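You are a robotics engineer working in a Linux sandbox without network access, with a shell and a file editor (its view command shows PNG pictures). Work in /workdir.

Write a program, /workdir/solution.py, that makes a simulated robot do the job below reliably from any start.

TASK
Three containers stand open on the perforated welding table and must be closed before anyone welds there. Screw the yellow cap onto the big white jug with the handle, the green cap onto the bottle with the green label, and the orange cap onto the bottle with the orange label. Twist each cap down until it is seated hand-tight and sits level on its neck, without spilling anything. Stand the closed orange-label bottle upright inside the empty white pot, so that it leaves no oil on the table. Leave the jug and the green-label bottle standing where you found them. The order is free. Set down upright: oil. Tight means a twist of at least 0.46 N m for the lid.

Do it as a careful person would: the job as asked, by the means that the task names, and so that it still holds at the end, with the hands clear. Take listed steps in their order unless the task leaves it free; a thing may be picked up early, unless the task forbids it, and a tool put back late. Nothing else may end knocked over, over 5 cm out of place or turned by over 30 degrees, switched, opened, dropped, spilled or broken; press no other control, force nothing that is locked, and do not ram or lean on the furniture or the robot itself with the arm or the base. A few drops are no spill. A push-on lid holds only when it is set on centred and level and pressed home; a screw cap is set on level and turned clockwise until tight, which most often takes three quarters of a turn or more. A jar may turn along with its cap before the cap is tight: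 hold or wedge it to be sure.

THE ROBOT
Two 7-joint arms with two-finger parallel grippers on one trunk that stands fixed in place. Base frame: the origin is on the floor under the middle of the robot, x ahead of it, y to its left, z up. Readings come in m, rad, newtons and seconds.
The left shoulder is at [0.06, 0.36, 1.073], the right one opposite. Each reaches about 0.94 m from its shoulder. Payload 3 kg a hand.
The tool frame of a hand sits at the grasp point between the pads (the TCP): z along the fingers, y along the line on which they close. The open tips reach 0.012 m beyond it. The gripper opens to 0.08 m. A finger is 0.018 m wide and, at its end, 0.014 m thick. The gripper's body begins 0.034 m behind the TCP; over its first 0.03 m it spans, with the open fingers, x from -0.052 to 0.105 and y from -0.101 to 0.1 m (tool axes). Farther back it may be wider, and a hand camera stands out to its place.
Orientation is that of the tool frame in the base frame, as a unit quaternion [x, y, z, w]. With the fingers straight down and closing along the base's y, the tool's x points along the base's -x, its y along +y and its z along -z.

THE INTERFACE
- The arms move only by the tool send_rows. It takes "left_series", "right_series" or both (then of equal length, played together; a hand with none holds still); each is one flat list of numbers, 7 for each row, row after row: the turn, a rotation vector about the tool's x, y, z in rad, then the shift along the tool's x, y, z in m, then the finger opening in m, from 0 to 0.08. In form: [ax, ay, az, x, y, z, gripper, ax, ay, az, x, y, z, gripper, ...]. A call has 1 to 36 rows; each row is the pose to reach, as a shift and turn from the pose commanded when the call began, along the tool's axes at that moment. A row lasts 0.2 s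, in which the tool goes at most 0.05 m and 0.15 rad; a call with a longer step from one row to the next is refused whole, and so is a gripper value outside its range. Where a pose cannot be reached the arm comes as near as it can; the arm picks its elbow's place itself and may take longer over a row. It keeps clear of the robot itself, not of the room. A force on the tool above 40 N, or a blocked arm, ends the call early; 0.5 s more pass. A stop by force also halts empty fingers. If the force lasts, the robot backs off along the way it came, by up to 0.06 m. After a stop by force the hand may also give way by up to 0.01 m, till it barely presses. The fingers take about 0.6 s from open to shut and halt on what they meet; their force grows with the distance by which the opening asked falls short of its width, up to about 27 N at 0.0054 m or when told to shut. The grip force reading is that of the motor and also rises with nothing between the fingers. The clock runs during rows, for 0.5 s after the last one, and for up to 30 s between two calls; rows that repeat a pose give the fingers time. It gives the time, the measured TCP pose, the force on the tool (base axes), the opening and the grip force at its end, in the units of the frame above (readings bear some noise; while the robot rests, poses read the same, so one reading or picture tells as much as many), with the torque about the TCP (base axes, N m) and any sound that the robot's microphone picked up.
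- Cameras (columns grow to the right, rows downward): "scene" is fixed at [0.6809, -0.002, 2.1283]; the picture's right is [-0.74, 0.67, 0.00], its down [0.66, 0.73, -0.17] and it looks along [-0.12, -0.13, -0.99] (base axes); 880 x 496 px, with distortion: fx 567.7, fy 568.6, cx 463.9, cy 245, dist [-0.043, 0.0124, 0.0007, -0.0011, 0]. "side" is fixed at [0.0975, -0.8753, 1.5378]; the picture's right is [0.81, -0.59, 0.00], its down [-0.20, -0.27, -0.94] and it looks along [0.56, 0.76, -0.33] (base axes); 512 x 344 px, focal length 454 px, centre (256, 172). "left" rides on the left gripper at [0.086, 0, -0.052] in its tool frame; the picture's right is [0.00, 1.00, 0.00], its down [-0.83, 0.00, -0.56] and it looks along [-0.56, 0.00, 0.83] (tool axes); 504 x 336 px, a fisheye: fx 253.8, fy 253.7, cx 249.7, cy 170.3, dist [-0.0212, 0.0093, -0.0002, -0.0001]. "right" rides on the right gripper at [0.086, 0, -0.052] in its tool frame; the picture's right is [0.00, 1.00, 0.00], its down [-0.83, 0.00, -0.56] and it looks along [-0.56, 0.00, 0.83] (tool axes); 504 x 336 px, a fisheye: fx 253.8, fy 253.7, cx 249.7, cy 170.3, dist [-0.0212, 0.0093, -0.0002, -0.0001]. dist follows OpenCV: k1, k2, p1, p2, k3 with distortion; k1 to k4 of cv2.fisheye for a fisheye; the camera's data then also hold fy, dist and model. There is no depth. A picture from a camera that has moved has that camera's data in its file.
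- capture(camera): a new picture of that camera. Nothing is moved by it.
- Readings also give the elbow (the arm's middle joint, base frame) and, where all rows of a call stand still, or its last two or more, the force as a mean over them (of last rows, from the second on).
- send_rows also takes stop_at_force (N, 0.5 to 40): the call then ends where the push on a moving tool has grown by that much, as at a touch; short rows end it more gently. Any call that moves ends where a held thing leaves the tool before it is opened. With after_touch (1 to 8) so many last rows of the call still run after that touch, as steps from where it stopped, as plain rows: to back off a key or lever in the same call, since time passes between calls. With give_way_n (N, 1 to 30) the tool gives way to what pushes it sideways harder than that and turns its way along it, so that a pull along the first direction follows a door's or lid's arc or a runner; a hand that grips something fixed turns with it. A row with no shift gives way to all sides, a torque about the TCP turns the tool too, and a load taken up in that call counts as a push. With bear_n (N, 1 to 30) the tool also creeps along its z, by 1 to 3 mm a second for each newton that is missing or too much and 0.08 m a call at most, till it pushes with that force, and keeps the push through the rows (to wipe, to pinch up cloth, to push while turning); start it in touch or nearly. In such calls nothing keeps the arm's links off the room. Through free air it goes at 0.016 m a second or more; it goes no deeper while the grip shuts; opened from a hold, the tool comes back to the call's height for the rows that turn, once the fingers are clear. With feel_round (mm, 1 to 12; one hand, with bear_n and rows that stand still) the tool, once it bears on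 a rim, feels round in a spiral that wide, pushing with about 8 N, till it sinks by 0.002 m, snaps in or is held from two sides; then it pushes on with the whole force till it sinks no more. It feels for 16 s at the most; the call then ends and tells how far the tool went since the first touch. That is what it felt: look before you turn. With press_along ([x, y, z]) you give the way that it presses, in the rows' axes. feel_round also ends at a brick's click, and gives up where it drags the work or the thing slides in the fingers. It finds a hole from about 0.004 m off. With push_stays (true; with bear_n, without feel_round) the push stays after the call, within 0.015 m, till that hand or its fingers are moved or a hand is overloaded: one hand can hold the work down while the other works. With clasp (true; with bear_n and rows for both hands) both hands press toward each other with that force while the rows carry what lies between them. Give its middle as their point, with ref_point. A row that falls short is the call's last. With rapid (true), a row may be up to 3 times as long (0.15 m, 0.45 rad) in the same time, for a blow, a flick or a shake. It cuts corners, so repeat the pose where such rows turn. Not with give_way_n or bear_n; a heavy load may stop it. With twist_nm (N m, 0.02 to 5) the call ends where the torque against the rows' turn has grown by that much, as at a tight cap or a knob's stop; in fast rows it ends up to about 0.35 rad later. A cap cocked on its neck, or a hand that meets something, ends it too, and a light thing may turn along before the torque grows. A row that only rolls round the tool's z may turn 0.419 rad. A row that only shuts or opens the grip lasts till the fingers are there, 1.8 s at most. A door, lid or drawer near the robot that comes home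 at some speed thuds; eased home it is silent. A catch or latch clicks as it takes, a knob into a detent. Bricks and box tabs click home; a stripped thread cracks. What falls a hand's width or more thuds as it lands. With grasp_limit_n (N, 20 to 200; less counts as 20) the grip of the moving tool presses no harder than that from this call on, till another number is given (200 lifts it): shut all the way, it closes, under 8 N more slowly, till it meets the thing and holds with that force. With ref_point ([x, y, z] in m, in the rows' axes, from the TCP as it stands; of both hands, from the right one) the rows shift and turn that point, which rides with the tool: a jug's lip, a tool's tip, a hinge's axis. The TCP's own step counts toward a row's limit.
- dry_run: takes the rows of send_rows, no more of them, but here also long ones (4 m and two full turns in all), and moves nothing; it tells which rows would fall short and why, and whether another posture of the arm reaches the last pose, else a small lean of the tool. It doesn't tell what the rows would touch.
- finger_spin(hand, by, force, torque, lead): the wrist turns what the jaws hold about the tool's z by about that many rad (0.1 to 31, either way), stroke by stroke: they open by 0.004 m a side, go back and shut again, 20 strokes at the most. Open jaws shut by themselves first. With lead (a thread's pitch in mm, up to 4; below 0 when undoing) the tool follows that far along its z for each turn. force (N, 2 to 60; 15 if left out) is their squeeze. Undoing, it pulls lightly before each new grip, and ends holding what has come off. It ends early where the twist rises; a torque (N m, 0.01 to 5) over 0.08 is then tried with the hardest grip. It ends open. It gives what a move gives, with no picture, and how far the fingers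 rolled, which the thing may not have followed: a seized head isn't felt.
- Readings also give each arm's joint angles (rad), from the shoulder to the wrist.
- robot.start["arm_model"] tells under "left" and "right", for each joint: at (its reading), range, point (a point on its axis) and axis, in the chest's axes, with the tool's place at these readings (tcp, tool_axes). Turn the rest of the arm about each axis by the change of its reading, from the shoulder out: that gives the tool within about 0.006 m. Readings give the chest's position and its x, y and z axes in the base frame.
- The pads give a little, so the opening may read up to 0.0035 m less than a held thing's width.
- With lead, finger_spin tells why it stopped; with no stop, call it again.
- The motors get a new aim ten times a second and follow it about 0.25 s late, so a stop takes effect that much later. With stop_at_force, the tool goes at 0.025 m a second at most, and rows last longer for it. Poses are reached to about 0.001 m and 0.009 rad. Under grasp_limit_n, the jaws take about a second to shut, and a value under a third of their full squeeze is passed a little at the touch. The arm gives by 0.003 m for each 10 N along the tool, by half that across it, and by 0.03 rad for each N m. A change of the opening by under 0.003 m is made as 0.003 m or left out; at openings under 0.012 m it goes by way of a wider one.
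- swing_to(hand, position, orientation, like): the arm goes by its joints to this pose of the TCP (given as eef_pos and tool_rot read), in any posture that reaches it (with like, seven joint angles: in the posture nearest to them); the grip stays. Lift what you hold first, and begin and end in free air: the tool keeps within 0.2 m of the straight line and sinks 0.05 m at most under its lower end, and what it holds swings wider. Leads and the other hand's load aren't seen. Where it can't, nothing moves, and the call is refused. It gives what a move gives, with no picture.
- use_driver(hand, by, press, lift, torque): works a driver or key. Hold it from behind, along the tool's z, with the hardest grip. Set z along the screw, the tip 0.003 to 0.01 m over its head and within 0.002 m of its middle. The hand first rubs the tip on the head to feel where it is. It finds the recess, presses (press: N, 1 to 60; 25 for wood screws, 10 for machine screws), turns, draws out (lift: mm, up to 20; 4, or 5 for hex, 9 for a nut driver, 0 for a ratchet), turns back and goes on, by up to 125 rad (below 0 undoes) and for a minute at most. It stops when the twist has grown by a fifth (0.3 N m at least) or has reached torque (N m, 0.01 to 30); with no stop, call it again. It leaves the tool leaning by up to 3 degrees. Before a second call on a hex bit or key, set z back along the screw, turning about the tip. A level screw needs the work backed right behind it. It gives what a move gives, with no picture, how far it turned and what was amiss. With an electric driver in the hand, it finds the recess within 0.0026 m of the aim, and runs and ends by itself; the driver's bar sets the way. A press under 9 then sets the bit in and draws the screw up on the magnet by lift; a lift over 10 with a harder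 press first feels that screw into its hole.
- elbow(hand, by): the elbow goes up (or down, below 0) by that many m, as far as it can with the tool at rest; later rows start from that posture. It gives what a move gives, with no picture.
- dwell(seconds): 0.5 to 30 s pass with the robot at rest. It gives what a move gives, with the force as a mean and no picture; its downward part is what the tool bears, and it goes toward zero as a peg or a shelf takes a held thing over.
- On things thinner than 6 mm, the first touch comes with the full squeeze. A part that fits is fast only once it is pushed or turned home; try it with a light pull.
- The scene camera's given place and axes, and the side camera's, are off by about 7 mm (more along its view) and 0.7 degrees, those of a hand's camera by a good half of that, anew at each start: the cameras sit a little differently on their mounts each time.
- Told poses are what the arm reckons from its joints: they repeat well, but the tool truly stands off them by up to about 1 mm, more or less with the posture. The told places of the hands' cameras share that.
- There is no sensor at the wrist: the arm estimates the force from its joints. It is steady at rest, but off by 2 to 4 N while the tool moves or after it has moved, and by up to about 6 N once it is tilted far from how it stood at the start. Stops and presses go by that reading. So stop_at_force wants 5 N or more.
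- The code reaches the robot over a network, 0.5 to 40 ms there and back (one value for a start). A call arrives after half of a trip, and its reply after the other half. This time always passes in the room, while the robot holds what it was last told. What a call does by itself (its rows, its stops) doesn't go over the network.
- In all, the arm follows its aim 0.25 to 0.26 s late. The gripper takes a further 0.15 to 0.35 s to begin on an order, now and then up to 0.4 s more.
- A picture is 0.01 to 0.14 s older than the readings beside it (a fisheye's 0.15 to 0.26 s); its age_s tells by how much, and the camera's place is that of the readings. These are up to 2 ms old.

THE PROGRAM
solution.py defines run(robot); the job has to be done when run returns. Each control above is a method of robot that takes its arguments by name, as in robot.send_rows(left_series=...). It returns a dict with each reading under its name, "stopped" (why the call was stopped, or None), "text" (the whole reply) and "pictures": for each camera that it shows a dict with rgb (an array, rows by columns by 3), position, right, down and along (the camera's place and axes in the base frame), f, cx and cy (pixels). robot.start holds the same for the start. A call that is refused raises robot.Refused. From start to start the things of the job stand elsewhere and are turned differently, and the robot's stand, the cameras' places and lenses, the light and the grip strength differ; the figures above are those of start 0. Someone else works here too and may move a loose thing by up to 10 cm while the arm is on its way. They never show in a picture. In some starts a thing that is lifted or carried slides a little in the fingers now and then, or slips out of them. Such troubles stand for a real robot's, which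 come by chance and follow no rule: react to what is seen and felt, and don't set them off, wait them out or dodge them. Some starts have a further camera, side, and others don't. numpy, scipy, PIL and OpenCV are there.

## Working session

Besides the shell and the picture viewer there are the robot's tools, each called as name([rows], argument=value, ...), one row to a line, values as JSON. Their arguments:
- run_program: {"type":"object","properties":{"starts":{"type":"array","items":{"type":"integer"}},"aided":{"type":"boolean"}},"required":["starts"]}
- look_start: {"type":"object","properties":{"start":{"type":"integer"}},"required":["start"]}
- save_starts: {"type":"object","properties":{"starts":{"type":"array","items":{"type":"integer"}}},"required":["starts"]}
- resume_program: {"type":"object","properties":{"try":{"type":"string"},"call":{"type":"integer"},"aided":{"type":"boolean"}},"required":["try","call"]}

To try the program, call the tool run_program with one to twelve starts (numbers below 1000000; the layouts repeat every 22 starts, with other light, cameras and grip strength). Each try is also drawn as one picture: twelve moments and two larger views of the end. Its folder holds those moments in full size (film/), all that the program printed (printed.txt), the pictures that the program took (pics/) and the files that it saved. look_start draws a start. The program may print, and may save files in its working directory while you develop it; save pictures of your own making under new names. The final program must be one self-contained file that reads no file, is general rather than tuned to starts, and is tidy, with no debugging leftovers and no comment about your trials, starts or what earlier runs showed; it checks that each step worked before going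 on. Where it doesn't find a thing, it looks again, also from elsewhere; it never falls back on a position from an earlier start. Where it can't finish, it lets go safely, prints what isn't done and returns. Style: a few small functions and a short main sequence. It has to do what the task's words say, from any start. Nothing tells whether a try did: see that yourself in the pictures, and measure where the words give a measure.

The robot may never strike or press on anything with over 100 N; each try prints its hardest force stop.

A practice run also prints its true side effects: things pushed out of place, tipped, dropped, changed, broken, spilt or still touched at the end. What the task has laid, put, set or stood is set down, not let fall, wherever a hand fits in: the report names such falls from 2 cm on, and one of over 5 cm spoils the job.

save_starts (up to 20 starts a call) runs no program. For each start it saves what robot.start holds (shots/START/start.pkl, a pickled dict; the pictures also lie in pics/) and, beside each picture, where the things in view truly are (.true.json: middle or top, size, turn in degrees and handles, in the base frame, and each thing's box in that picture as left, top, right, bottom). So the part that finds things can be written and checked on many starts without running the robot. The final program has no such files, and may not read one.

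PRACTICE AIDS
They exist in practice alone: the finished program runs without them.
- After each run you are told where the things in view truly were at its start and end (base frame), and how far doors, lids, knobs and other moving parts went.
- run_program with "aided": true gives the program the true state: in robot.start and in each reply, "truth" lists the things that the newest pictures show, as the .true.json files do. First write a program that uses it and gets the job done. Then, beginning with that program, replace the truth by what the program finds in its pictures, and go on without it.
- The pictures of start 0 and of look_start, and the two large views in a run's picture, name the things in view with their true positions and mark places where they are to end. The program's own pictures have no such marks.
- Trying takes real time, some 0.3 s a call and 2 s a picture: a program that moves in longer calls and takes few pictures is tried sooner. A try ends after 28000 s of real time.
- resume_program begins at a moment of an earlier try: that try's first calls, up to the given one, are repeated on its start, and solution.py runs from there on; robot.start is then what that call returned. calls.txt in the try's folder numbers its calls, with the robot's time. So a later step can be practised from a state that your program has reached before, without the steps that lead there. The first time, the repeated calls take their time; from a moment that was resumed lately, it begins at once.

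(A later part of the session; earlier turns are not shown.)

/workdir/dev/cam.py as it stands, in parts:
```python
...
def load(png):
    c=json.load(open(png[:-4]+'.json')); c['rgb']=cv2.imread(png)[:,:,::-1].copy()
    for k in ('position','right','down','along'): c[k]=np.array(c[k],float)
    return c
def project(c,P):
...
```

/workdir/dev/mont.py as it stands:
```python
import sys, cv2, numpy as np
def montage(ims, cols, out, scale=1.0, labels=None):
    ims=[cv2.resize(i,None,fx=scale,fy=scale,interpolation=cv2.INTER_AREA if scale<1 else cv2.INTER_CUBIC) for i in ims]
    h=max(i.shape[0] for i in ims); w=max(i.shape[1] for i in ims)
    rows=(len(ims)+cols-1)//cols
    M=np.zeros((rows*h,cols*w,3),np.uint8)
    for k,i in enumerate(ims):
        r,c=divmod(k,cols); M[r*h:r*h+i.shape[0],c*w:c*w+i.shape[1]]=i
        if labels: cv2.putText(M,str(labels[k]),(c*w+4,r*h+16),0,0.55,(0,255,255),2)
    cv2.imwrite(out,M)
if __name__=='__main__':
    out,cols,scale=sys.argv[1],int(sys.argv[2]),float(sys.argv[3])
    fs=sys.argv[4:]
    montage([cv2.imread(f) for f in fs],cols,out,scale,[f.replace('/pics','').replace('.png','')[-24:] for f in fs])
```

run_program(starts=[0,1], aided=true)

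```text
start 0: the program ran to its end; ended at 61 s after 49 calls; force stops 0; side effects: none; picture: runs/010_start0/film.png
truly, at the start (base frame, m): grease remover jug middle [0.629, -0.417, 1.074], turned 46.0 degrees; coolant concentrate bottle middle [0.649, -0.023, 1.039], turned -102.0 degrees; gear oil bottle middle [0.766, -0.036, 1.029], turned -153.0 degrees; drip pot top [0.667, 0.196, 0.944], turned -113.0 degrees; lid middle [0.55, 0.0, 0.948], turned -90.0 degrees
truly, at the end (base frame, m): grease remover jug middle [0.629, -0.417, 1.074], turned 46.0 degrees; coolant concentrate bottle middle [0.649, -0.023, 1.039], turned -102.0 degrees; gear oil bottle middle [0.766, -0.036, 1.029], turned -153.0 degrees; drip pot top [0.667, 0.196, 0.944], turned -113.0 degrees
-0.12, 0.01] w=0.0799
go left [0.52 0.06 1.31] err [ 0.7  0.3 -0.1] 0.0057 stop= F=[1.1, -1.0, 1.9] T=[-0.02, 0.1, -0.04] w=0.0799
go left [0.52 0.06 1.31] err [ 0.4 -0.4 -0.4] 0.0023 stop= F=[-0.3, 1.4, 0.2] T=[-0.19, 0.04, 0.04] w=0.0799
go left [ 0.649 -0.023  1.193] err [ 0.2  0.4 -0.2] 0.0037 stop= F=[-2.0, 0.7, 1.7] T=[0.01, -0.08, 0.09] w=0.0799
go left [0.52 0.06 1.31] err [-0.1 -0.  -0.2] 0.0034 stop= F=[0.3, 1.4, 0.0] T=[-0.17, 0.17, -0.03] w=0.0799
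go left [0.52 0.06 1.31] err [-0.3 -0.  -0.1] 0.0061 stop= F=[0.5, -0.5, 1.5] T=[-0.01, 0.06, -0.11] w=0.0799
go left [0.667 0.196 1.19 ] err [-0.2  0.9 -0.1] 0.0061 stop= F=[-0.2, 0.5, 0.7] T=[0.03, 0.06, -0.04] w=0.0799
go left [0.52 0.06 1.31] err [0.3 1.3 0.3] 0.0030 stop= F=[2.2, -1.5, 1.5] T=[0.18, 0.33, 0.03] w=0.0799
go left [0.36 0.33 1.4 ] err [ 0.5 -0.6 -0.1] 0.0043 stop= F=[0.9, 0.8, 1.0] T=[-0.14, 0.03, -0.04] w=0.0799
go right [ 0.52 -0.14  1.31] err [-0.2  0.7  0.3] 0.0047 stop= F=[-0.9, -1.2, -1.1] T=[0.08, 0.1, 0.22] w=0.0799
go right [ 0.52 -0.14  1.31] err [0.3 0.2 0.7] 0.0029 stop= F=[-1.0, -0.8, -1.3] T=[0.0, -0.12, 0.22] w=0.0799
go right [ 0.52 -0.14  1.31] err [ 0.4 -0.1 -0.5] 0.0031 stop= F=[-0.7, 0.2, -1.6] T=[0.09, -0.05, 0.13] w=0.0799
go right [ 0.52 -0.14  1.31] err [-0.9  0.   0.2] 0.0060 stop= F=[-0.7, -0.8, -0.7] T=[-0.04, -0.04, 0.48] w=0.0799
go right [ 0.52 -0.14  1.31] err [ 0.3  0.3 -0.1] 0.0027 stop= F=[-1.5, -0.3, -0.1] T=[-0.09, -0.15, 0.28] w=0.0799
go right [ 0.52 -0.14  1.31] err [-0.1  0.2  0.1] 0.0056 stop= F=[-0.1, 0.9, -0.3] T=[0.05, 0.09, 0.42] w=0.0799
go right [ 0.52 -0.14  1.31] err [ 0.   0.3 -0.7] 0.0045 stop= F=[-0.1, -0.5, -1.2] T=[0.04, 0.03, 0.34] w=0.0799
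go right [ 0.52 -0.14  1.31] err [-0.1  0.3  0.3] 0.0042 stop= F=[-0.5, 0.4, -1.4] T=[-0.14, -0.04, 0.33] w=0.0799
go right [ 0.629 -0.417  1.263] err [ 0.4 -0.1  0.3] 0.0036 stop= F=[-0.7, -0.7, -0.5] T=[-0.09, -0.14, 0.31] w=0.0799
go right [ 0.52 -0.14  1.31] err [-0.3 -0.4  0.1] 0.0050 stop= F=[0.0, -0.4, -2.0] T=[-0.1, -0.02, 0.16] w=0.0799
go right [ 0.52 -0.14  1.31] err [ 0.2  0.  -0.2] 0.0044 stop= F=[-0.1, 0.7, -1.4] T=[-0.17, -0.02, 0.21] w=0.0799
go right [ 0.766 -0.036  1.19 ] err [0.3 0.9 0.6] 0.0019 stop= F=[-0.6, -0.2, -1.0] T=[-0.23, 0.0, 0.17] w=0.0799
go right [ 0.52 -0.14  1.31] err [-0.8  0.4  0.7] 0.0042 stop= F=[-0.5, 0.9, -1.3] T=[-0.18, 0.04, 0.13] w=0.0799
go right [ 0.36 -0.33  1.4 ] err [ 0.3  0.  -0.1] 0.0027 stop= F=[0.2, 0.6, -0.8] T=[-0.07, 0.02, 0.3] w=0.0799

start 1: the program ran to its end; ended at 60 s after 49 calls; force stops 0; side effects: none; picture: runs/010_start1/film.png
truly, at the start (base frame, m): grease remover jug middle [0.681, -0.285, 1.074], turned 16.0 degrees; coolant concentrate bottle middle [0.584, 0.218, 1.039], turned 167.0 degrees; gear oil bottle middle [0.732, -0.076, 1.029], turned 69.0 degrees; drip pot top [0.73, 0.286, 0.944], turned -8.0 degrees
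truly, at the end (base frame, m): grease remover jug middle [0.681, -0.285, 1.074], turned 16.0 degrees; coolant concentrate bottle middle [0.584, 0.218, 1.039], turned 167.0 degrees; gear oil bottle middle [0.732, -0.076, 1.029], turned 69.0 degrees; drip pot top [0.73, 0.286, 0.944], turned -8.0 degrees
 -2.6] T=[-0.17, 0.34, 0.24] w=0.0801
go left [0.52 0.06 1.31] err [-0.3 -0.3  0.1] 0.0049 stop= F=[2.0, 2.6, -0.7] T=[-0.29, 0.37, 0.17] w=0.0801
go left [0.52 0.06 1.31] err [0.  0.2 0.1] 0.0036 stop= F=[1.7, 1.2, -0.1] T=[-0.01, 0.31, 0.02] w=0.0801
go left [0.584 0.218 1.193] err [ 0.1  0.1 -0.4] 0.0020 stop= F=[0.2, 1.1, -0.9] T=[-0.09, 0.19, 0.05] w=0.0801
go left [0.52 0.06 1.31] err [-0.3  0.2  0.3] 0.0027 stop= F=[0.0, 2.8, -2.7] T=[-0.21, 0.24, 0.04] w=0.0801
go left [0.52 0.06 1.31] err [-0.3 -0.1  0. ] 0.0045 stop= F=[0.3, 0.6, -2.2] T=[-0.01, 0.24, 0.08] w=0.0801
go left [0.73  0.286 1.19 ] err [-0.5  0.5  0.5] 0.0028 stop= F=[1.2, 2.6, -0.2] T=[-0.21, 0.29, 0.01] w=0.0801
go left [0.52 0.06 1.31] err [0.2 0.6 0.3] 0.0049 stop= F=[0.3, 1.8, -1.2] T=[-0.09, 0.21, 0.12] w=0.0801
go left [0.36 0.33 1.4 ] err [-0.4  0.6 -0.4] 0.0083 stop= F=[0.1, 2.4, -1.0] T=[-0.22, 0.24, 0.08] w=0.0801
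go right [ 0.52 -0.14  1.31] err [-0.2  0.   1.1] 0.0075 stop= F=[-0.9, 1.9, -2.0] T=[-0.18, -0.35, 0.2] w=0.0801
go right [ 0.52 -0.14  1.31] err [ 0.5 -0.6  0.9] 0.0044 stop= F=[-1.1, 1.0, -2.6] T=[0.0, -0.22, 0.2] w=0.0801
go right [ 0.52 -0.14  1.31] err [0.1 0.2 0.6] 0.0021 stop= F=[-0.6, 0.4, -1.6] T=[0.0, -0.32, 0.01] w=0.0801
go right [ 0.52 -0.14  1.31] err [ 0.4 -0.6 -0.9] 0.0030 stop= F=[0.0, 0.6, -3.4] T=[-0.17, -0.1, 0.32] w=0.0801
go right [ 0.52 -0.14  1.31] err [ 0.2 -0.1 -0.7] 0.0027 stop= F=[-0.1, 2.0, -2.1] T=[-0.46, -0.25, 0.12] w=0.0801
go right [ 0.52 -0.14  1.31] err [ 0.7  0.5 -0.1] 0.0035 stop= F=[0.8, 0.2, -1.6] T=[-0.05, -0.18, 0.07] w=0.0801
go right [ 0.52 -0.14  1.31] err [-0.3 -0.1  0.2] 0.0060 stop= F=[2.8, 0.8, -1.0] T=[-0.02, 0.12, 0.11] w=0.0801
go right [ 0.52 -0.14  1.31] err [-0.2 -0.2  0.2] 0.0070 stop= F=[2.1, 0.4, -2.6] T=[0.08, -0.03, 0.16] w=0.0801
go right [ 0.681 -0.285  1.263] err [-0.5 -0.5  1.3] 0.0061 stop= F=[0.2, 2.0, -2.1] T=[-0.16, -0.35, 0.21] w=0.0801
go right [ 0.52 -0.14  1.31] err [-0.2  0.1  0.6] 0.0046 stop= F=[0.7, 0.2, -1.6] T=[-0.04, 0.07, 0.23] w=0.0801
go right [ 0.52 -0.14  1.31] err [ 0.  -0.4  0.4] 0.0046 stop= F=[0.2, 0.3, -1.2] T=[0.02, -0.11, 0.05] w=0.0801
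go right [ 0.732 -0.076  1.25 ] err [ 0.  -0.4  1.8] 0.0044 stop= F=[1.4, 0.3, -1.0] T=[-0.13, 0.06, -0.01] w=0.0801
go right [ 0.52 -0.14  1.31] err [-0.5 -0.6 -0.4] 0.0044 stop= F=[2.5, 0.8, -0.2] T=[-0.1, 0.18, 0.18] w=0.0801
go right [ 0.36 -0.33  1.4 ] err [ 0.5  0.3 -0.3] 0.0022 stop= F=[1.6, 0.4, -1.2] T=[-0.21, -0.14, 0.21] w=0.0801
```

```bash
cd /workdir; ls -la runs/010_start0/; (echo "print=lambda *a,**k:None"; cat dev/lib0.py dev/e8.py) > solution.py; python3 - <<'E'
import sys,pickle; sys.path.insert(0,'dev')
from mont import montage
L=pickle.load(open('runs/010_start1/log.pkl','rb'))['log']
idx=[1,2,3,4,5,6,7,8,9,10,17,18]
montage([L[i]['pic']['rgb'][:,:,::-1].copy() for i in idx],4,'dev/m1.png',0.9,[L[i]['cam']+' '+L[i]['tag'] for i in idx])
E
```

```text
total 11828
drwxr-xr-x  4 agent agent     4096 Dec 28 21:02 .
drwxr-xr-x 11 agent agent     4096 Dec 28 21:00 ..
-rw-r--r--  1 agent agent      924 Jan  1  1970 calls.txt
drwxr-xr-x  2 agent agent     4096 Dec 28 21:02 film
-rw-r--r--  1 agent agent  1586199 Jan  1  1970 film.png
-rw-r--r--  1 agent agent 10493692 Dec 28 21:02 log.pkl
drwxr-xr-x  2 agent agent     4096 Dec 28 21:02 pics
-rw-r--r--  1 agent agent     3343 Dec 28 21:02 printed.txt
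-rw-r--r--  1 agent agent     4078 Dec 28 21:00 solution.py
```

View /workdir/dev/m1.png

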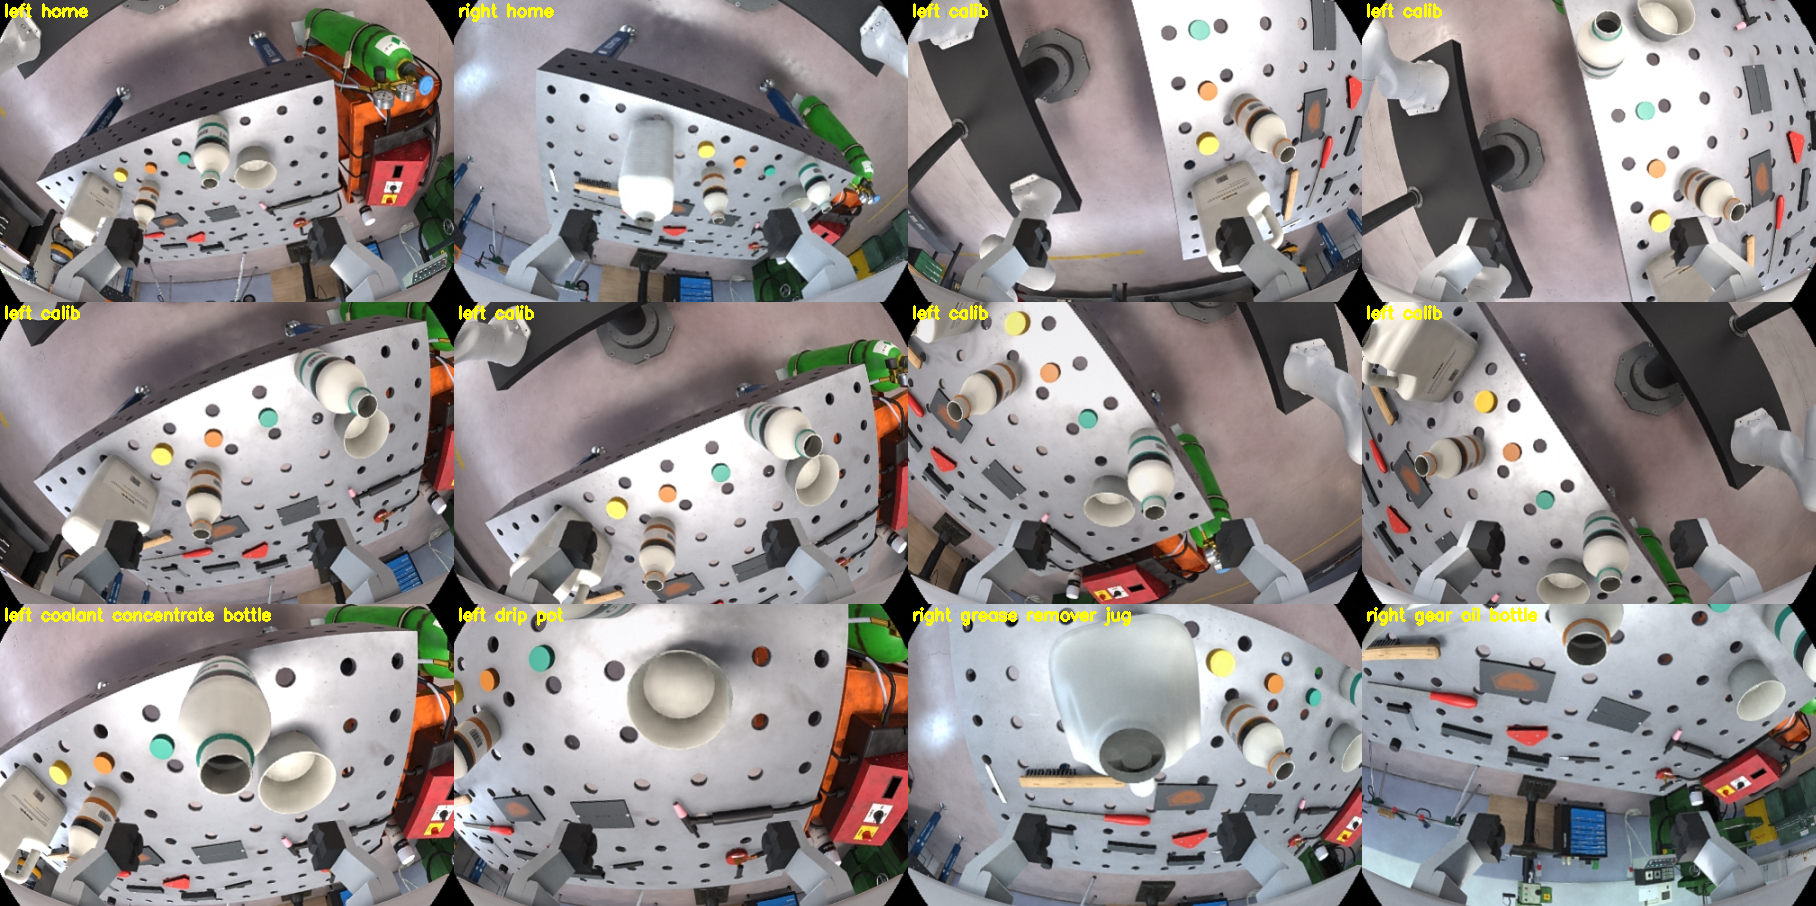

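run_program(starts=[2,3,4,5,6,7,8,9,10,11], aided=true)

```text
start 2: the program ran to its end; ended at 61 s after 49 calls; force stops 0; side effects: none; picture: runs/011_start2/film.png
truly, at the start (base frame, m): grease remover jug middle [0.604, -0.509, 1.074], turned -176.0 degrees; coolant concentrate bottle middle [0.648, -0.05, 1.039], turned 144.0 degrees; gear oil bottle middle [0.715, -0.214, 1.029], turned -180.0 degrees; drip pot top [0.622, 0.135, 0.944], turned 173.0 degrees; lid middle [0.55, -0.05, 0.948], turned -90.0 degrees
truly, at the end (base frame, m): grease remover jug middle [0.604, -0.509, 1.074], turned -176.0 degrees; coolant concentrate bottle middle [0.648, -0.05, 1.039], turned 144.0 degrees; gear oil bottle middle [0.715, -0.214, 1.029], turned -180.0 degrees; drip pot top [0.622, 0.135, 0.944], turned 173.0 degrees

start 3: the program ran to its end; ended at 65 s after 49 calls; force stops 0; side effects: none; picture: runs/011_start3/film.png
truly, at the start (base frame, m): grease remover jug middle [0.551, -0.526, 1.074], turned -159.0 degrees; coolant concentrate bottle middle [0.715, 0.039, 1.039], turned -14.0 degrees; gear oil bottle middle [0.608, -0.081, 1.029], turned -165.0 degrees; drip pot top [0.495, 0.138, 0.944], turned 138.0 degrees; drip pot middle [0.495, 0.138, 0.975], turned 138.0 degrees; lid middle [0.5, 0.0, 0.948], turned -90.0 degrees
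truly, at the end (base frame, m): grease remover jug middle [0.551, -0.526, 1.074], turned -159.0 degrees; coolant concentrate bottle middle [0.715, 0.039, 1.039], turned -14.0 degrees; gear oil bottle middle [0.608, -0.081, 1.029], turned -165.0 degrees; drip pot top [0.495, 0.138, 0.944], turned 138.0 degrees

start 4: the program ran to its end; ended at 61 s after 49 calls; force stops 0; side effects: none; picture: runs/011_start4/film.png
truly, at the start (base frame, m): grease remover jug middle [0.552, -0.434, 1.074], turned -33.0 degrees; coolant concentrate bottle middle [0.693, 0.038, 1.039], turned 101.0 degrees; gear oil bottle middle [0.654, -0.135, 1.029], turned 179.0 degrees; drip pot top [0.536, 0.189, 0.944], turned -174.0 degrees
truly, at the end (base frame, m): grease remover jug middle [0.552, -0.434, 1.074], turned -33.0 degrees; coolant concentrate bottle middle [0.693, 0.038, 1.039], turned 101.0 degrees; gear oil bottle middle [0.654, -0.135, 1.029], turned 179.0 degrees; drip pot top [0.536, 0.189, 0.944], turned -174.0 degrees

start 5: the program ran to its end; ended at 61 s after 49 calls; force stops 0; side effects: none; picture: runs/011_start5/film.png
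truly, at the start (base frame, m): grease remover jug middle [0.575, -0.492, 1.074], turned -125.0 degrees; coolant concentrate bottle middle [0.592, -0.013, 1.039], turned -157.0 degrees; gear oil bottle middle [0.715, 0.01, 1.029], turned -168.0 degrees; drip pot top [0.554, 0.264, 0.944], turned 104.0 degrees
truly, at the end (base frame, m): grease remover jug middle [0.575, -0.492, 1.074], turned -125.0 degrees; coolant concentrate bottle middle [0.592, -0.013, 1.039], turned -157.0 degrees; gear oil bottle middle [0.715, 0.01, 1.029], turned -168.0 degrees; drip pot top [0.554, 0.264, 0.944], turned 104.0 degrees

start 6: the program ran to its end; ended at 66 s after 49 calls; force stops 0; side effects: none; picture: runs/011_start6/film.png
truly, at the start (base frame, m): grease remover jug middle [0.622, -0.535, 1.074], turned 44.0 degrees; coolant concentrate bottle middle [0.759, 0.069, 1.039], turned 60.0 degrees; gear oil bottle middle [0.727, -0.092, 1.029], turned 13.0 degrees; drip pot top [0.592, 0.219, 0.944], turned 174.0 degrees
truly, at the end (base frame, m): grease remover jug middle [0.622, -0.535, 1.074], turned 44.0 degrees; coolant concentrate bottle middle [0.759, 0.069, 1.039], turned 60.0 degrees; gear oil bottle middle [0.727, -0.092, 1.029], turned 13.0 degrees; drip pot top [0.592, 0.219, 0.944], turned 174.0 degrees

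start 7: the program ran to its end; ended at 60 s after 49 calls; force stops 0; side effects: none; picture: runs/011_start7/film.png
truly, at the start (base frame, m): grease remover jug middle [0.482, -0.512, 1.074], turned -99.0 degrees; coolant concentrate bottle middle [0.44, 0.082, 1.039], turned -1.0 degrees; gear oil bottle middle [0.619, -0.162, 1.029], turned -104.0 degrees; drip pot top [0.454, 0.23, 0.944], turned -18.0 degrees
truly, at the end (base frame, m): grease remover jug middle [0.482, -0.512, 1.074], turned -99.0 degrees; coolant concentrate bottle middle [0.44, 0.082, 1.039], turned -1.0 degrees; gear oil bottle middle [0.619, -0.162, 1.029], turned -104.0 degrees; drip pot top [0.454, 0.23, 0.944], turned -18.0 degrees

start 8: the program ran to its end; ended at 60 s after 49 calls; force stops 0; side effects: none; picture: runs/011_start8/film.png
truly, at the start (base frame, m): grease remover jug middle [0.689, -0.389, 1.074], turned 92.0 degrees; coolant concentrate bottle middle [0.733, 0.168, 1.039], turned -34.0 degrees; gear oil bottle middle [0.662, -0.169, 1.029], turned -3.0 degrees; drip pot top [0.584, 0.372, 0.944], turned -99.0 degrees; lid middle [0.55, 0.1, 0.948], turned -90.0 degrees
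truly, at the end (base frame, m): grease remover jug middle [0.689, -0.389, 1.074], turned 92.0 degrees; coolant concentrate bottle middle [0.733, 0.168, 1.039], turned -34.0 degrees; gear oil bottle middle [0.662, -0.169, 1.029], turned -3.0 degrees; drip pot top [0.584, 0.372, 0.944], turned -99.0 degrees

start 9: the program ran to its end; ended at 65 s after 49 calls; force stops 0; side effects: none; picture: runs/011_start9/film.png
truly, at the start (base frame, m): grease remover jug middle [0.709, -0.525, 1.074], turned -14.0 degrees; coolant concentrate bottle middle [0.753, 0.046, 1.039], turned 52.0 degrees; gear oil bottle middle [0.818, -0.092, 1.029], turned 29.0 degrees; drip pot top [0.686, 0.352, 0.944], turned 139.0 degrees
truly, at the end (base frame, m): grease remover jug middle [0.709, -0.525, 1.074], turned -14.0 degrees; coolant concentrate bottle middle [0.753, 0.046, 1.039], turned 52.0 degrees; gear oil bottle middle [0.818, -0.092, 1.029], turned 29.0 degrees; drip pot top [0.686, 0.352, 0.944], turned 139.0 degrees
truly, parts that move: gas flow knob turns from 0 (shut) to 160 (open) degrees: 80 at the start, 80 to 80 on the way, 80 at the end

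start 10: the program ran to its end; ended at 66 s after 49 calls; force stops 0; side effects: none; picture: runs/011_start10/film.png
truly, at the start (base frame, m): grease remover jug middle [0.74, -0.508, 1.074], turned 105.0 degrees; coolant concentrate bottle middle [0.647, 0.233, 1.039], turned 167.0 degrees; gear oil bottle middle [0.811, 0.012, 1.029], turned -176.0 degrees; drip pot top [0.811, 0.217, 0.944], turned -89.0 degrees; lid middle [0.64, -0.19, 0.951], turned -90.0 degrees
truly, at the end (base frame, m): grease remover jug middle [0.74, -0.508, 1.074], turned 105.0 degrees; coolant concentrate bottle middle [0.647, 0.233, 1.039], turned 167.0 degrees; gear oil bottle middle [0.811, 0.012, 1.029], turned -176.0 degrees; drip pot top [0.811, 0.217, 0.944], turned -89.0 degrees

start 11: the program ran to its end; ended at 64 s after 49 calls; force stops 0; side effects: none; picture: runs/011_start11/film.png
truly, at the start (base frame, m): grease remover jug middle [0.608, -0.332, 1.074], turned 32.0 degrees; coolant concentrate bottle middle [0.498, 0.28, 1.039], turned -106.0 degrees; gear oil bottle middle [0.683, 0.061, 1.029], turned 78.0 degrees; drip pot top [0.657, 0.336, 0.944], turned -143.0 degrees
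truly, at the end (base frame, m): grease remover jug middle [0.608, -0.332, 1.074], turned 32.0 degrees; coolant concentrate bottle middle [0.498, 0.28, 1.039], turned -106.0 degrees; gear oil bottle middle [0.683, 0.061, 1.029], turned 78.0 degrees; drip pot top [0.657, 0.336, 0.944], turned -143.0 degrees
```

run_program(starts=[12,13,14,15,16,17,18,19,20,21], aided=true)

```text
start 12: the program ran to its end; ended at 63 s after 49 calls; force stops 0; side effects: none; picture: runs/012_start12/film.png
truly, at the start (base frame, m): grease remover jug middle [0.656, -0.465, 1.074], turned -62.0 degrees; coolant concentrate bottle middle [0.796, 0.139, 1.039], turned -87.0 degrees; gear oil bottle middle [0.73, -0.094, 1.029], turned -62.0 degrees; drip pot top [0.603, 0.263, 0.944], turned -91.0 degrees
truly, at the end (base frame, m): grease remover jug middle [0.656, -0.465, 1.074], turned -62.0 degrees; coolant concentrate bottle middle [0.796, 0.139, 1.039], turned -87.0 degrees; gear oil bottle middle [0.73, -0.094, 1.029], turned -62.0 degrees; drip pot top [0.603, 0.263, 0.944], turned -91.0 degrees

start 13: the program ran to its end; ended at 62 s after 49 calls; force stops 0; side effects: none; picture: runs/012_start13/film.png
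truly, at the start (base frame, m): grease remover jug middle [0.497, -0.372, 1.074], turned -118.0 degrees; coolant concentrate bottle middle [0.714, 0.276, 1.039], turned -84.0 degrees; gear oil bottle middle [0.607, 0.064, 1.029], turned 130.0 degrees; drip pot top [0.52, 0.442, 0.944], turned 67.0 degrees; lid middle [0.49, -0.14, 0.951], turned -90.0 degrees; lid middle [0.5, -0.02, 0.948], turned -90.0 degrees
truly, at the end (base frame, m): grease remover jug middle [0.497, -0.372, 1.074], turned -118.0 degrees; coolant concentrate bottle middle [0.714, 0.276, 1.039], turned -84.0 degrees; gear oil bottle middle [0.607, 0.064, 1.029], turned 130.0 degrees; drip pot top [0.52, 0.442, 0.944], turned 67.0 degrees
truly, parts that move: gas flow knob turns from 0 (shut) to 160 (open) degrees: 80 at the start, 80 to 80 on the way, 80 at the end

start 14: the program ran to its end; ended at 60 s after 49 calls; force stops 0; side effects: none; picture: runs/012_start14/film.png
truly, at the start (base frame, m): grease remover jug middle [0.539, -0.535, 1.074], turned 12.0 degrees; coolant concentrate bottle middle [0.618, 0.085, 1.039], turned 128.0 degrees; gear oil bottle middle [0.56, -0.062, 1.029], turned -47.0 degrees; drip pot top [0.607, 0.365, 0.944], turned -57.0 degrees
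truly, at the end (base frame, m): grease remover jug middle [0.539, -0.535, 1.074], turned 12.0 degrees; coolant concentrate bottle middle [0.618, 0.085, 1.039], turned 128.0 degrees; gear oil bottle middle [0.56, -0.062, 1.029], turned -47.0 degrees; drip pot top [0.607, 0.365, 0.944], turned -57.0 degrees
truly, parts that move: gas flow knob turns from 0 (shut) to 160 (open) degrees: 80 at the start, 80 to 80 on the way, 80 at the end

start 15: the program ran to its end; ended at 62 s after 49 calls; force stops 0; side effects: none; picture: runs/012_start15/film.png
truly, at the start (base frame, m): grease remover jug middle [0.637, -0.579, 1.074], turned -32.0 degrees; coolant concentrate bottle middle [0.643, -0.028, 1.039], turned 167.0 degrees; gear oil bottle middle [0.776, -0.019, 1.029], turned 114.0 degrees; drip pot top [0.496, 0.152, 0.944], turned -96.0 degrees
truly, at the end (base frame, m): grease remover jug middle [0.637, -0.579, 1.074], turned -32.0 degrees; coolant concentrate bottle middle [0.643, -0.028, 1.039], turned 167.0 degrees; gear oil bottle middle [0.776, -0.019, 1.029], turned 114.0 degrees; drip pot top [0.496, 0.152, 0.944], turned -96.0 degrees

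start 16: the program ran to its end; ended at 58 s after 49 calls; force stops 0; side effects: none; picture: runs/012_start16/film.png
truly, at the start (base frame, m): grease remover jug middle [0.576, -0.253, 1.074], turned 8.0 degrees; coolant concentrate bottle middle [0.385, 0.166, 1.039], turned 168.0 degrees; gear oil bottle middle [0.677, -0.095, 1.029], turned -25.0 degrees; drip pot top [0.562, 0.184, 0.944], turned -72.0 degrees
truly, at the end (base frame, m): grease remover jug middle [0.576, -0.253, 1.074], turned 8.0 degrees; coolant concentrate bottle middle [0.385, 0.166, 1.039], turned 168.0 degrees; gear oil bottle middle [0.677, -0.095, 1.029], turned -25.0 degrees; drip pot top [0.562, 0.184, 0.944], turned -72.0 degrees

start 17: the program ran to its end; ended at 60 s after 49 calls; force stops 0; side effects: none; picture: runs/012_start17/film.png
truly, at the start (base frame, m): grease remover jug middle [0.628, -0.455, 1.074], turned 92.0 degrees; coolant concentrate bottle middle [0.646, 0.143, 1.039], turned 148.0 degrees; gear oil bottle middle [0.651, -0.113, 1.029], turned 46.0 degrees; drip pot top [0.536, 0.322, 0.944], turned 138.0 degrees; lid middle [0.5, 0.05, 0.948], turned -90.0 degrees; lid middle [0.5, -0.07, 0.948], turned -90.0 degrees
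truly, at the end (base frame, m): grease remover jug middle [0.628, -0.455, 1.074], turned 92.0 degrees; coolant concentrate bottle middle [0.646, 0.143, 1.039], turned 148.0 degrees; gear oil bottle middle [0.651, -0.113, 1.029], turned 46.0 degrees; drip pot top [0.536, 0.322, 0.944], turned 138.0 degrees

start 18: the program ran to its end; ended at 62 s after 49 calls; force stops 0; side effects: none; picture: runs/012_start18/film.png
truly, at the start (base frame, m): grease remover jug middle [0.675, -0.408, 1.074], turned 76.0 degrees; coolant concentrate bottle middle [0.687, 0.082, 1.039], turned -84.0 degrees; gear oil bottle middle [0.671, -0.08, 1.029], turned -10.0 degrees; drip pot top [0.564, 0.384, 0.944], turned 96.0 degrees
truly, at the end (base frame, m): grease remover jug middle [0.675, -0.408, 1.074], turned 76.0 degrees; coolant concentrate bottle middle [0.687, 0.082, 1.039], turned -84.0 degrees; gear oil bottle middle [0.671, -0.08, 1.029], turned -10.0 degrees; drip pot top [0.564, 0.384, 0.944], turned 96.0 degrees
truly, parts that move: gas flow knob turns from 0 (shut) to 160 (open) degrees: 80 at the start, 80 to 80 on the way, 80 at the end

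start 19: the program ran to its end; ended at 59 s after 49 calls; force stops 0; side effects: none; picture: runs/012_start19/film.png
truly, at the start (base frame, m): grease remover jug middle [0.59, -0.461, 1.074], turned 109.0 degrees; coolant concentrate bottle middle [0.615, 0.022, 1.039], turned -122.0 degrees; gear oil bottle middle [0.682, -0.114, 1.029], turned -146.0 degrees; drip pot top [0.508, 0.304, 0.944], turned 79.0 degrees; lid middle [0.5, -0.05, 0.948], turned -90.0 degrees
truly, at the end (base frame, m): grease remover jug middle [0.59, -0.461, 1.074], turned 109.0 degrees; coolant concentrate bottle middle [0.615, 0.022, 1.039], turned -122.0 degrees; gear oil bottle middle [0.682, -0.114, 1.029], turned -146.0 degrees; drip pot top [0.508, 0.304, 0.944], turned 79.0 degrees
truly, parts that move: gas flow knob turns from 0 (shut) to 160 (open) degrees: 80 at the start, 80 to 80 on the way, 80 at the end

start 20: the program ran to its end; ended at 60 s after 49 calls; force stops 0; side effects: none; picture: runs/012_start20/film.png
truly, at the start (base frame, m): grease remover jug middle [0.547, -0.377, 1.074], turned 134.0 degrees; coolant concentrate bottle middle [0.43, 0.195, 1.039], turned 103.0 degrees; gear oil bottle middle [0.619, -0.008, 1.029], turned -137.0 degrees; drip pot top [0.49, 0.381, 0.944], turned -124.0 degrees; lid middle [0.45, 0.1, 0.948], turned -90.0 degrees
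truly, at the end (base frame, m): grease remover jug middle [0.547, -0.377, 1.074], turned 134.0 degrees; coolant concentrate bottle middle [0.43, 0.195, 1.039], turned 103.0 degrees; gear oil bottle middle [0.619, -0.008, 1.029], turned -137.0 degrees; drip pot top [0.49, 0.381, 0.944], turned -124.0 degrees

start 21: the program ran to its end; ended at 62 s after 49 calls; force stops 0; side effects: none; picture: runs/012_start21/film.png
truly, at the start (base frame, m): grease remover jug middle [0.595, -0.426, 1.074], turned 157.0 degrees; coolant concentrate bottle middle [0.65, 0.039, 1.039], turned -69.0 degrees; gear oil bottle middle [0.685, -0.091, 1.029], turned -157.0 degrees; drip pot top [0.745, 0.269, 0.944], turned 101.0 degrees
truly, at the end (base frame, m): grease remover jug middle [0.595, -0.426, 1.074], turned 157.0 degrees; coolant concentrate bottle middle [0.65, 0.039, 1.039], turned -69.0 degrees; gear oil bottle middle [0.685, -0.091, 1.029], turned -157.0 degrees; drip pot top [0.745, 0.269, 0.944], turned 101.0 degrees
```

```bash
cd /workdir; cat > dev/data.py <<'E'
import pickle,glob,numpy as np
def load(s):
    f=[f for f in glob.glob(f'/workdir/runs/01[0-2]_start{s}/log.pkl')][0]
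    D=pickle.load(open(f,'rb')); T={}
    lids=set()
    for tr in [D['start']['truth']]+[l['truth'] for l in D['log']]:
        for t in tr or []:
            if t['name']=='lid': lids.add(tuple(t['centre']))
            elif t['name']=='grease remover jug': T['jug']=np.array(t['centre'][:2]); T['jugyaw']=np.radians(t['yaw'])
            elif t['name'].startswith('coolant'): T['green bottle']=np.array(t['centre'][:2])
            elif t['name'].startswith('gear'): T['orange bottle']=np.array(t['centre'][:2])
            elif t['name']=='drip pot': T['pot']=np.array(t.get('centre',t.get('top'))[:2])
    lids=sorted(lids,key=lambda c:c[1])
    y=[l for l in lids if l[2]>0.95]
    if y: g=np.array(y[0][:2])+[0.01,0.24]
    else: g=np.array(lids[-1][:2])
    T['green cap']=g; T['orange cap']=g-[0,0.12]; T['yellow cap']=g-[0.01,0.24]
    D['T']=T; D['nl']=len(lids)
    return D
E
cat > dev/t2.py <<'E'
import sys; sys.path.insert(0,'dev')
from data import *; from cam import project
import cv2
np.set_printoptions(precision=2,suppress=True,linewidth=200)
rows={}
tiles=[]
for s in range(22):
    D=load(s); T=D['T']
    g=T['green cap']
    gaps={c:min((np.linalg.norm(T[c]-T[b])-r,b) for b,r in (('green bottle',.04),('orange bottle',.036),('jug',.085),('pot',.058))) for c in ('green cap','orange cap','yellow cap')}
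    print(s,D['nl'],g,{k[:1]:(round(v[0],3),v[1]) for k,v in gaps.items()})
    for l in D['log'][:9]:
        c=l['pic']; im=c['rgb'].astype(float)
        X,Y=np.meshgrid(np.linspace(g[0]-0.03,g[0]+0.3,20),np.linspace(g[1]-0.5,g[1]+0.3,30))
        uv=project(c,np.stack([X,Y,X*0+0.94],-1).reshape(-1,3)).round().astype(int)
        ok=(uv[:,0]>=0)&(uv[:,0]<im.shape[1])&(uv[:,1]>=0)&(uv[:,1]<im.shape[0])
        tb=np.median(im[uv[ok,1],uv[ok,0]],0)
        rows.setdefault(('table',l['cam']=='scene'),[]).append(tb)
        for n,h in (('green cap',.016),('orange cap',.016),('yellow cap',.022)):
            u,v=project(c,np.r_[T[n],0.94+h]).round().astype(int)
            if 5<u<im.shape[1]-5 and 5<v<im.shape[0]-5:
                rows.setdefault((n,l['cam']=='scene'),[]).append(im[v,u])
for k,v in rows.items():
    v=np.array(v); hsv=cv2.cvtColor((v[None]/255).astype(np.float32),cv2.COLOR_RGB2HSV)[0]
    print(k,len(v),'H',np.percentile(hsv[:,0],[5,15,50,85,95]),'S',np.percentile(hsv[:,1],[5,15,50,85,95]),'V',np.percentile(hsv[:,2],[5,15,50,85,95]))
E
python3 dev/t2.py | sed 's/np.float64//g'
```

```text
0 3 [0.55 0.  ] {'g': ((0.062), 'green bottle'), 'o': ((0.099), 'green bottle'), 'y': ((0.113), 'jug')}
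1 3 [0.65 0.1 ] {'g': ((0.095), 'green bottle'), 'o': ((0.063), 'orange bottle'), 'y': ((0.066), 'jug')}
2 3 [ 0.55 -0.05] {'g': ((0.058), 'green bottle'), 'o': ((0.115), 'green bottle'), 'y': ((0.143), 'jug')}
3 3 [0.5 0. ] {'g': ((0.08), 'pot'), 'o': ((0.079), 'orange bottle'), 'y': ((0.162), 'orange bottle')}
4 3 [0.5  0.05] {'g': ((0.086), 'pot'), 'o': ((0.131), 'orange bottle'), 'y': ((0.137), 'orange bottle')}
5 3 [0.5 0. ] {'g': ((0.053), 'green bottle'), 'o': ((0.101), 'green bottle'), 'y': ((0.181), 'jug')}
6 3 [0.6 0. ] {'g': ((0.121), 'orange bottle'), 'o': ((0.094), 'orange bottle'), 'y': ((0.166), 'orange bottle')}
7 3 [0.45 0.  ] {'g': ((0.043), 'green bottle'), 'o': ((0.138), 'orange bottle'), 'y': ((0.159), 'orange bottle')}
8 3 [0.55 0.1 ] {'g': ((0.155), 'green bottle'), 'o': ((0.15), 'orange bottle'), 'y': ((0.089), 'orange bottle')}
9 3 [0.6 0. ] {'g': ((0.12), 'green bottle'), 'o': ((0.184), 'orange bottle'), 'y': ((0.224), 'jug')}
10 3 [0.65 0.05] {'g': ((0.129), 'orange bottle'), 'o': ((0.145), 'orange bottle'), 'y': ((0.229), 'orange bottle')}
11 3 [0.55 0.1 ] {'g': ((0.103), 'orange bottle'), 'o': ((0.12), 'orange bottle'), 'y': ((0.119), 'jug')}
12 3 [0.65 0.05] {'g': ((0.129), 'orange bottle'), 'o': ((0.048), 'orange bottle'), 'y': ((0.096), 'orange bottle')}
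13 3 [0.5 0.1] {'g': ((0.077), 'orange bottle'), 'o': ((0.1), 'orange bottle'), 'y': ((0.147), 'jug')}
14 3 [0.45 0.  ] {'g': ((0.09), 'orange bottle'), 'o': ((0.088), 'orange bottle'), 'y': ((0.179), 'orange bottle')}
15 3 [ 0.55 -0.05] {'g': ((0.056), 'green bottle'), 'o': ((0.13), 'green bottle'), 'y': ((0.22), 'jug')}
16 3 [0.45 0.  ] {'g': ((0.138), 'green bottle'), 'o': ((0.098), 'jug'), 'y': ((0.052), 'jug')}
17 3 [0.5  0.05] {'g': ((0.133), 'green bottle'), 'o': ((0.121), 'orange bottle'), 'y': ((0.142), 'orange bottle')}
18 3 [0.55 0.1 ] {'g': ((0.098), 'green bottle'), 'o': ((0.099), 'orange bottle'), 'y': ((0.108), 'orange bottle')}
19 3 [ 0.5  -0.05] {'g': ((0.096), 'green bottle'), 'o': ((0.154), 'orange bottle'), 'y': ((0.113), 'jug')}
20 3 [0.45 0.1 ] {'g': ((0.057), 'green bottle'), 'o': ((0.133), 'orange bottle'), 'y': ((0.175), 'jug')}
21 3 [0.55 0.05] {'g': ((0.061), 'green bottle'), 'o': ((0.101), 'orange bottle'), 'y': ((0.14), 'orange bottle')}
('table', True) 22 H [ 26.58  67.8  214.84 239.   269.62] S [0.02 0.03 0.05 0.08 0.12] V [0.74 0.77 0.83 0.89 0.97]
('green cap', True) 22 H [ 96.54 160.29 168.16 180.   190.86] S [0.05 0.11 0.41 0.49 0.5 ] V [0.54 0.55 0.63 0.81 0.9 ]
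('orange cap', True) 22 H [ 20.79  23.23  26.27  28.6  202.5 ] S [0.03 0.12 0.5  0.56 0.62] V [0.62 0.67 0.75 0.93 0.97]
('yellow cap', True) 22 H [38.72 42.7  44.63 47.08 57.54] S [0.14 0.43 0.6  0.69 0.74] V [0.83 0.86 0.94 0.98 1.  ]
('table', False) 176 H [  8.73  35.25 211.21 226.67 240.  ] S [0.02 0.03 0.06 0.09 0.11] V [0.57 0.61 0.71 0.77 0.82]
('green cap', False) 176 H [156.75 161.21 169.68 174.98 178.95] S [0.29 0.33 0.41 0.56 0.61] V [0.55 0.63 0.72 0.81 0.87]
('orange cap', False) 165 H [22.81 25.04 27.34 29.25 30.2 ] S [0.4  0.47 0.61 0.68 0.71] V [0.76 0.8  0.88 0.98 1.  ]
('yellow cap', False) 155 H [46.34 49.27 57.31 60.   63.1 ] S [0.38 0.48 0.57 0.67 0.74] V [0.87 0.91 0.99 1.   1.  ]
```

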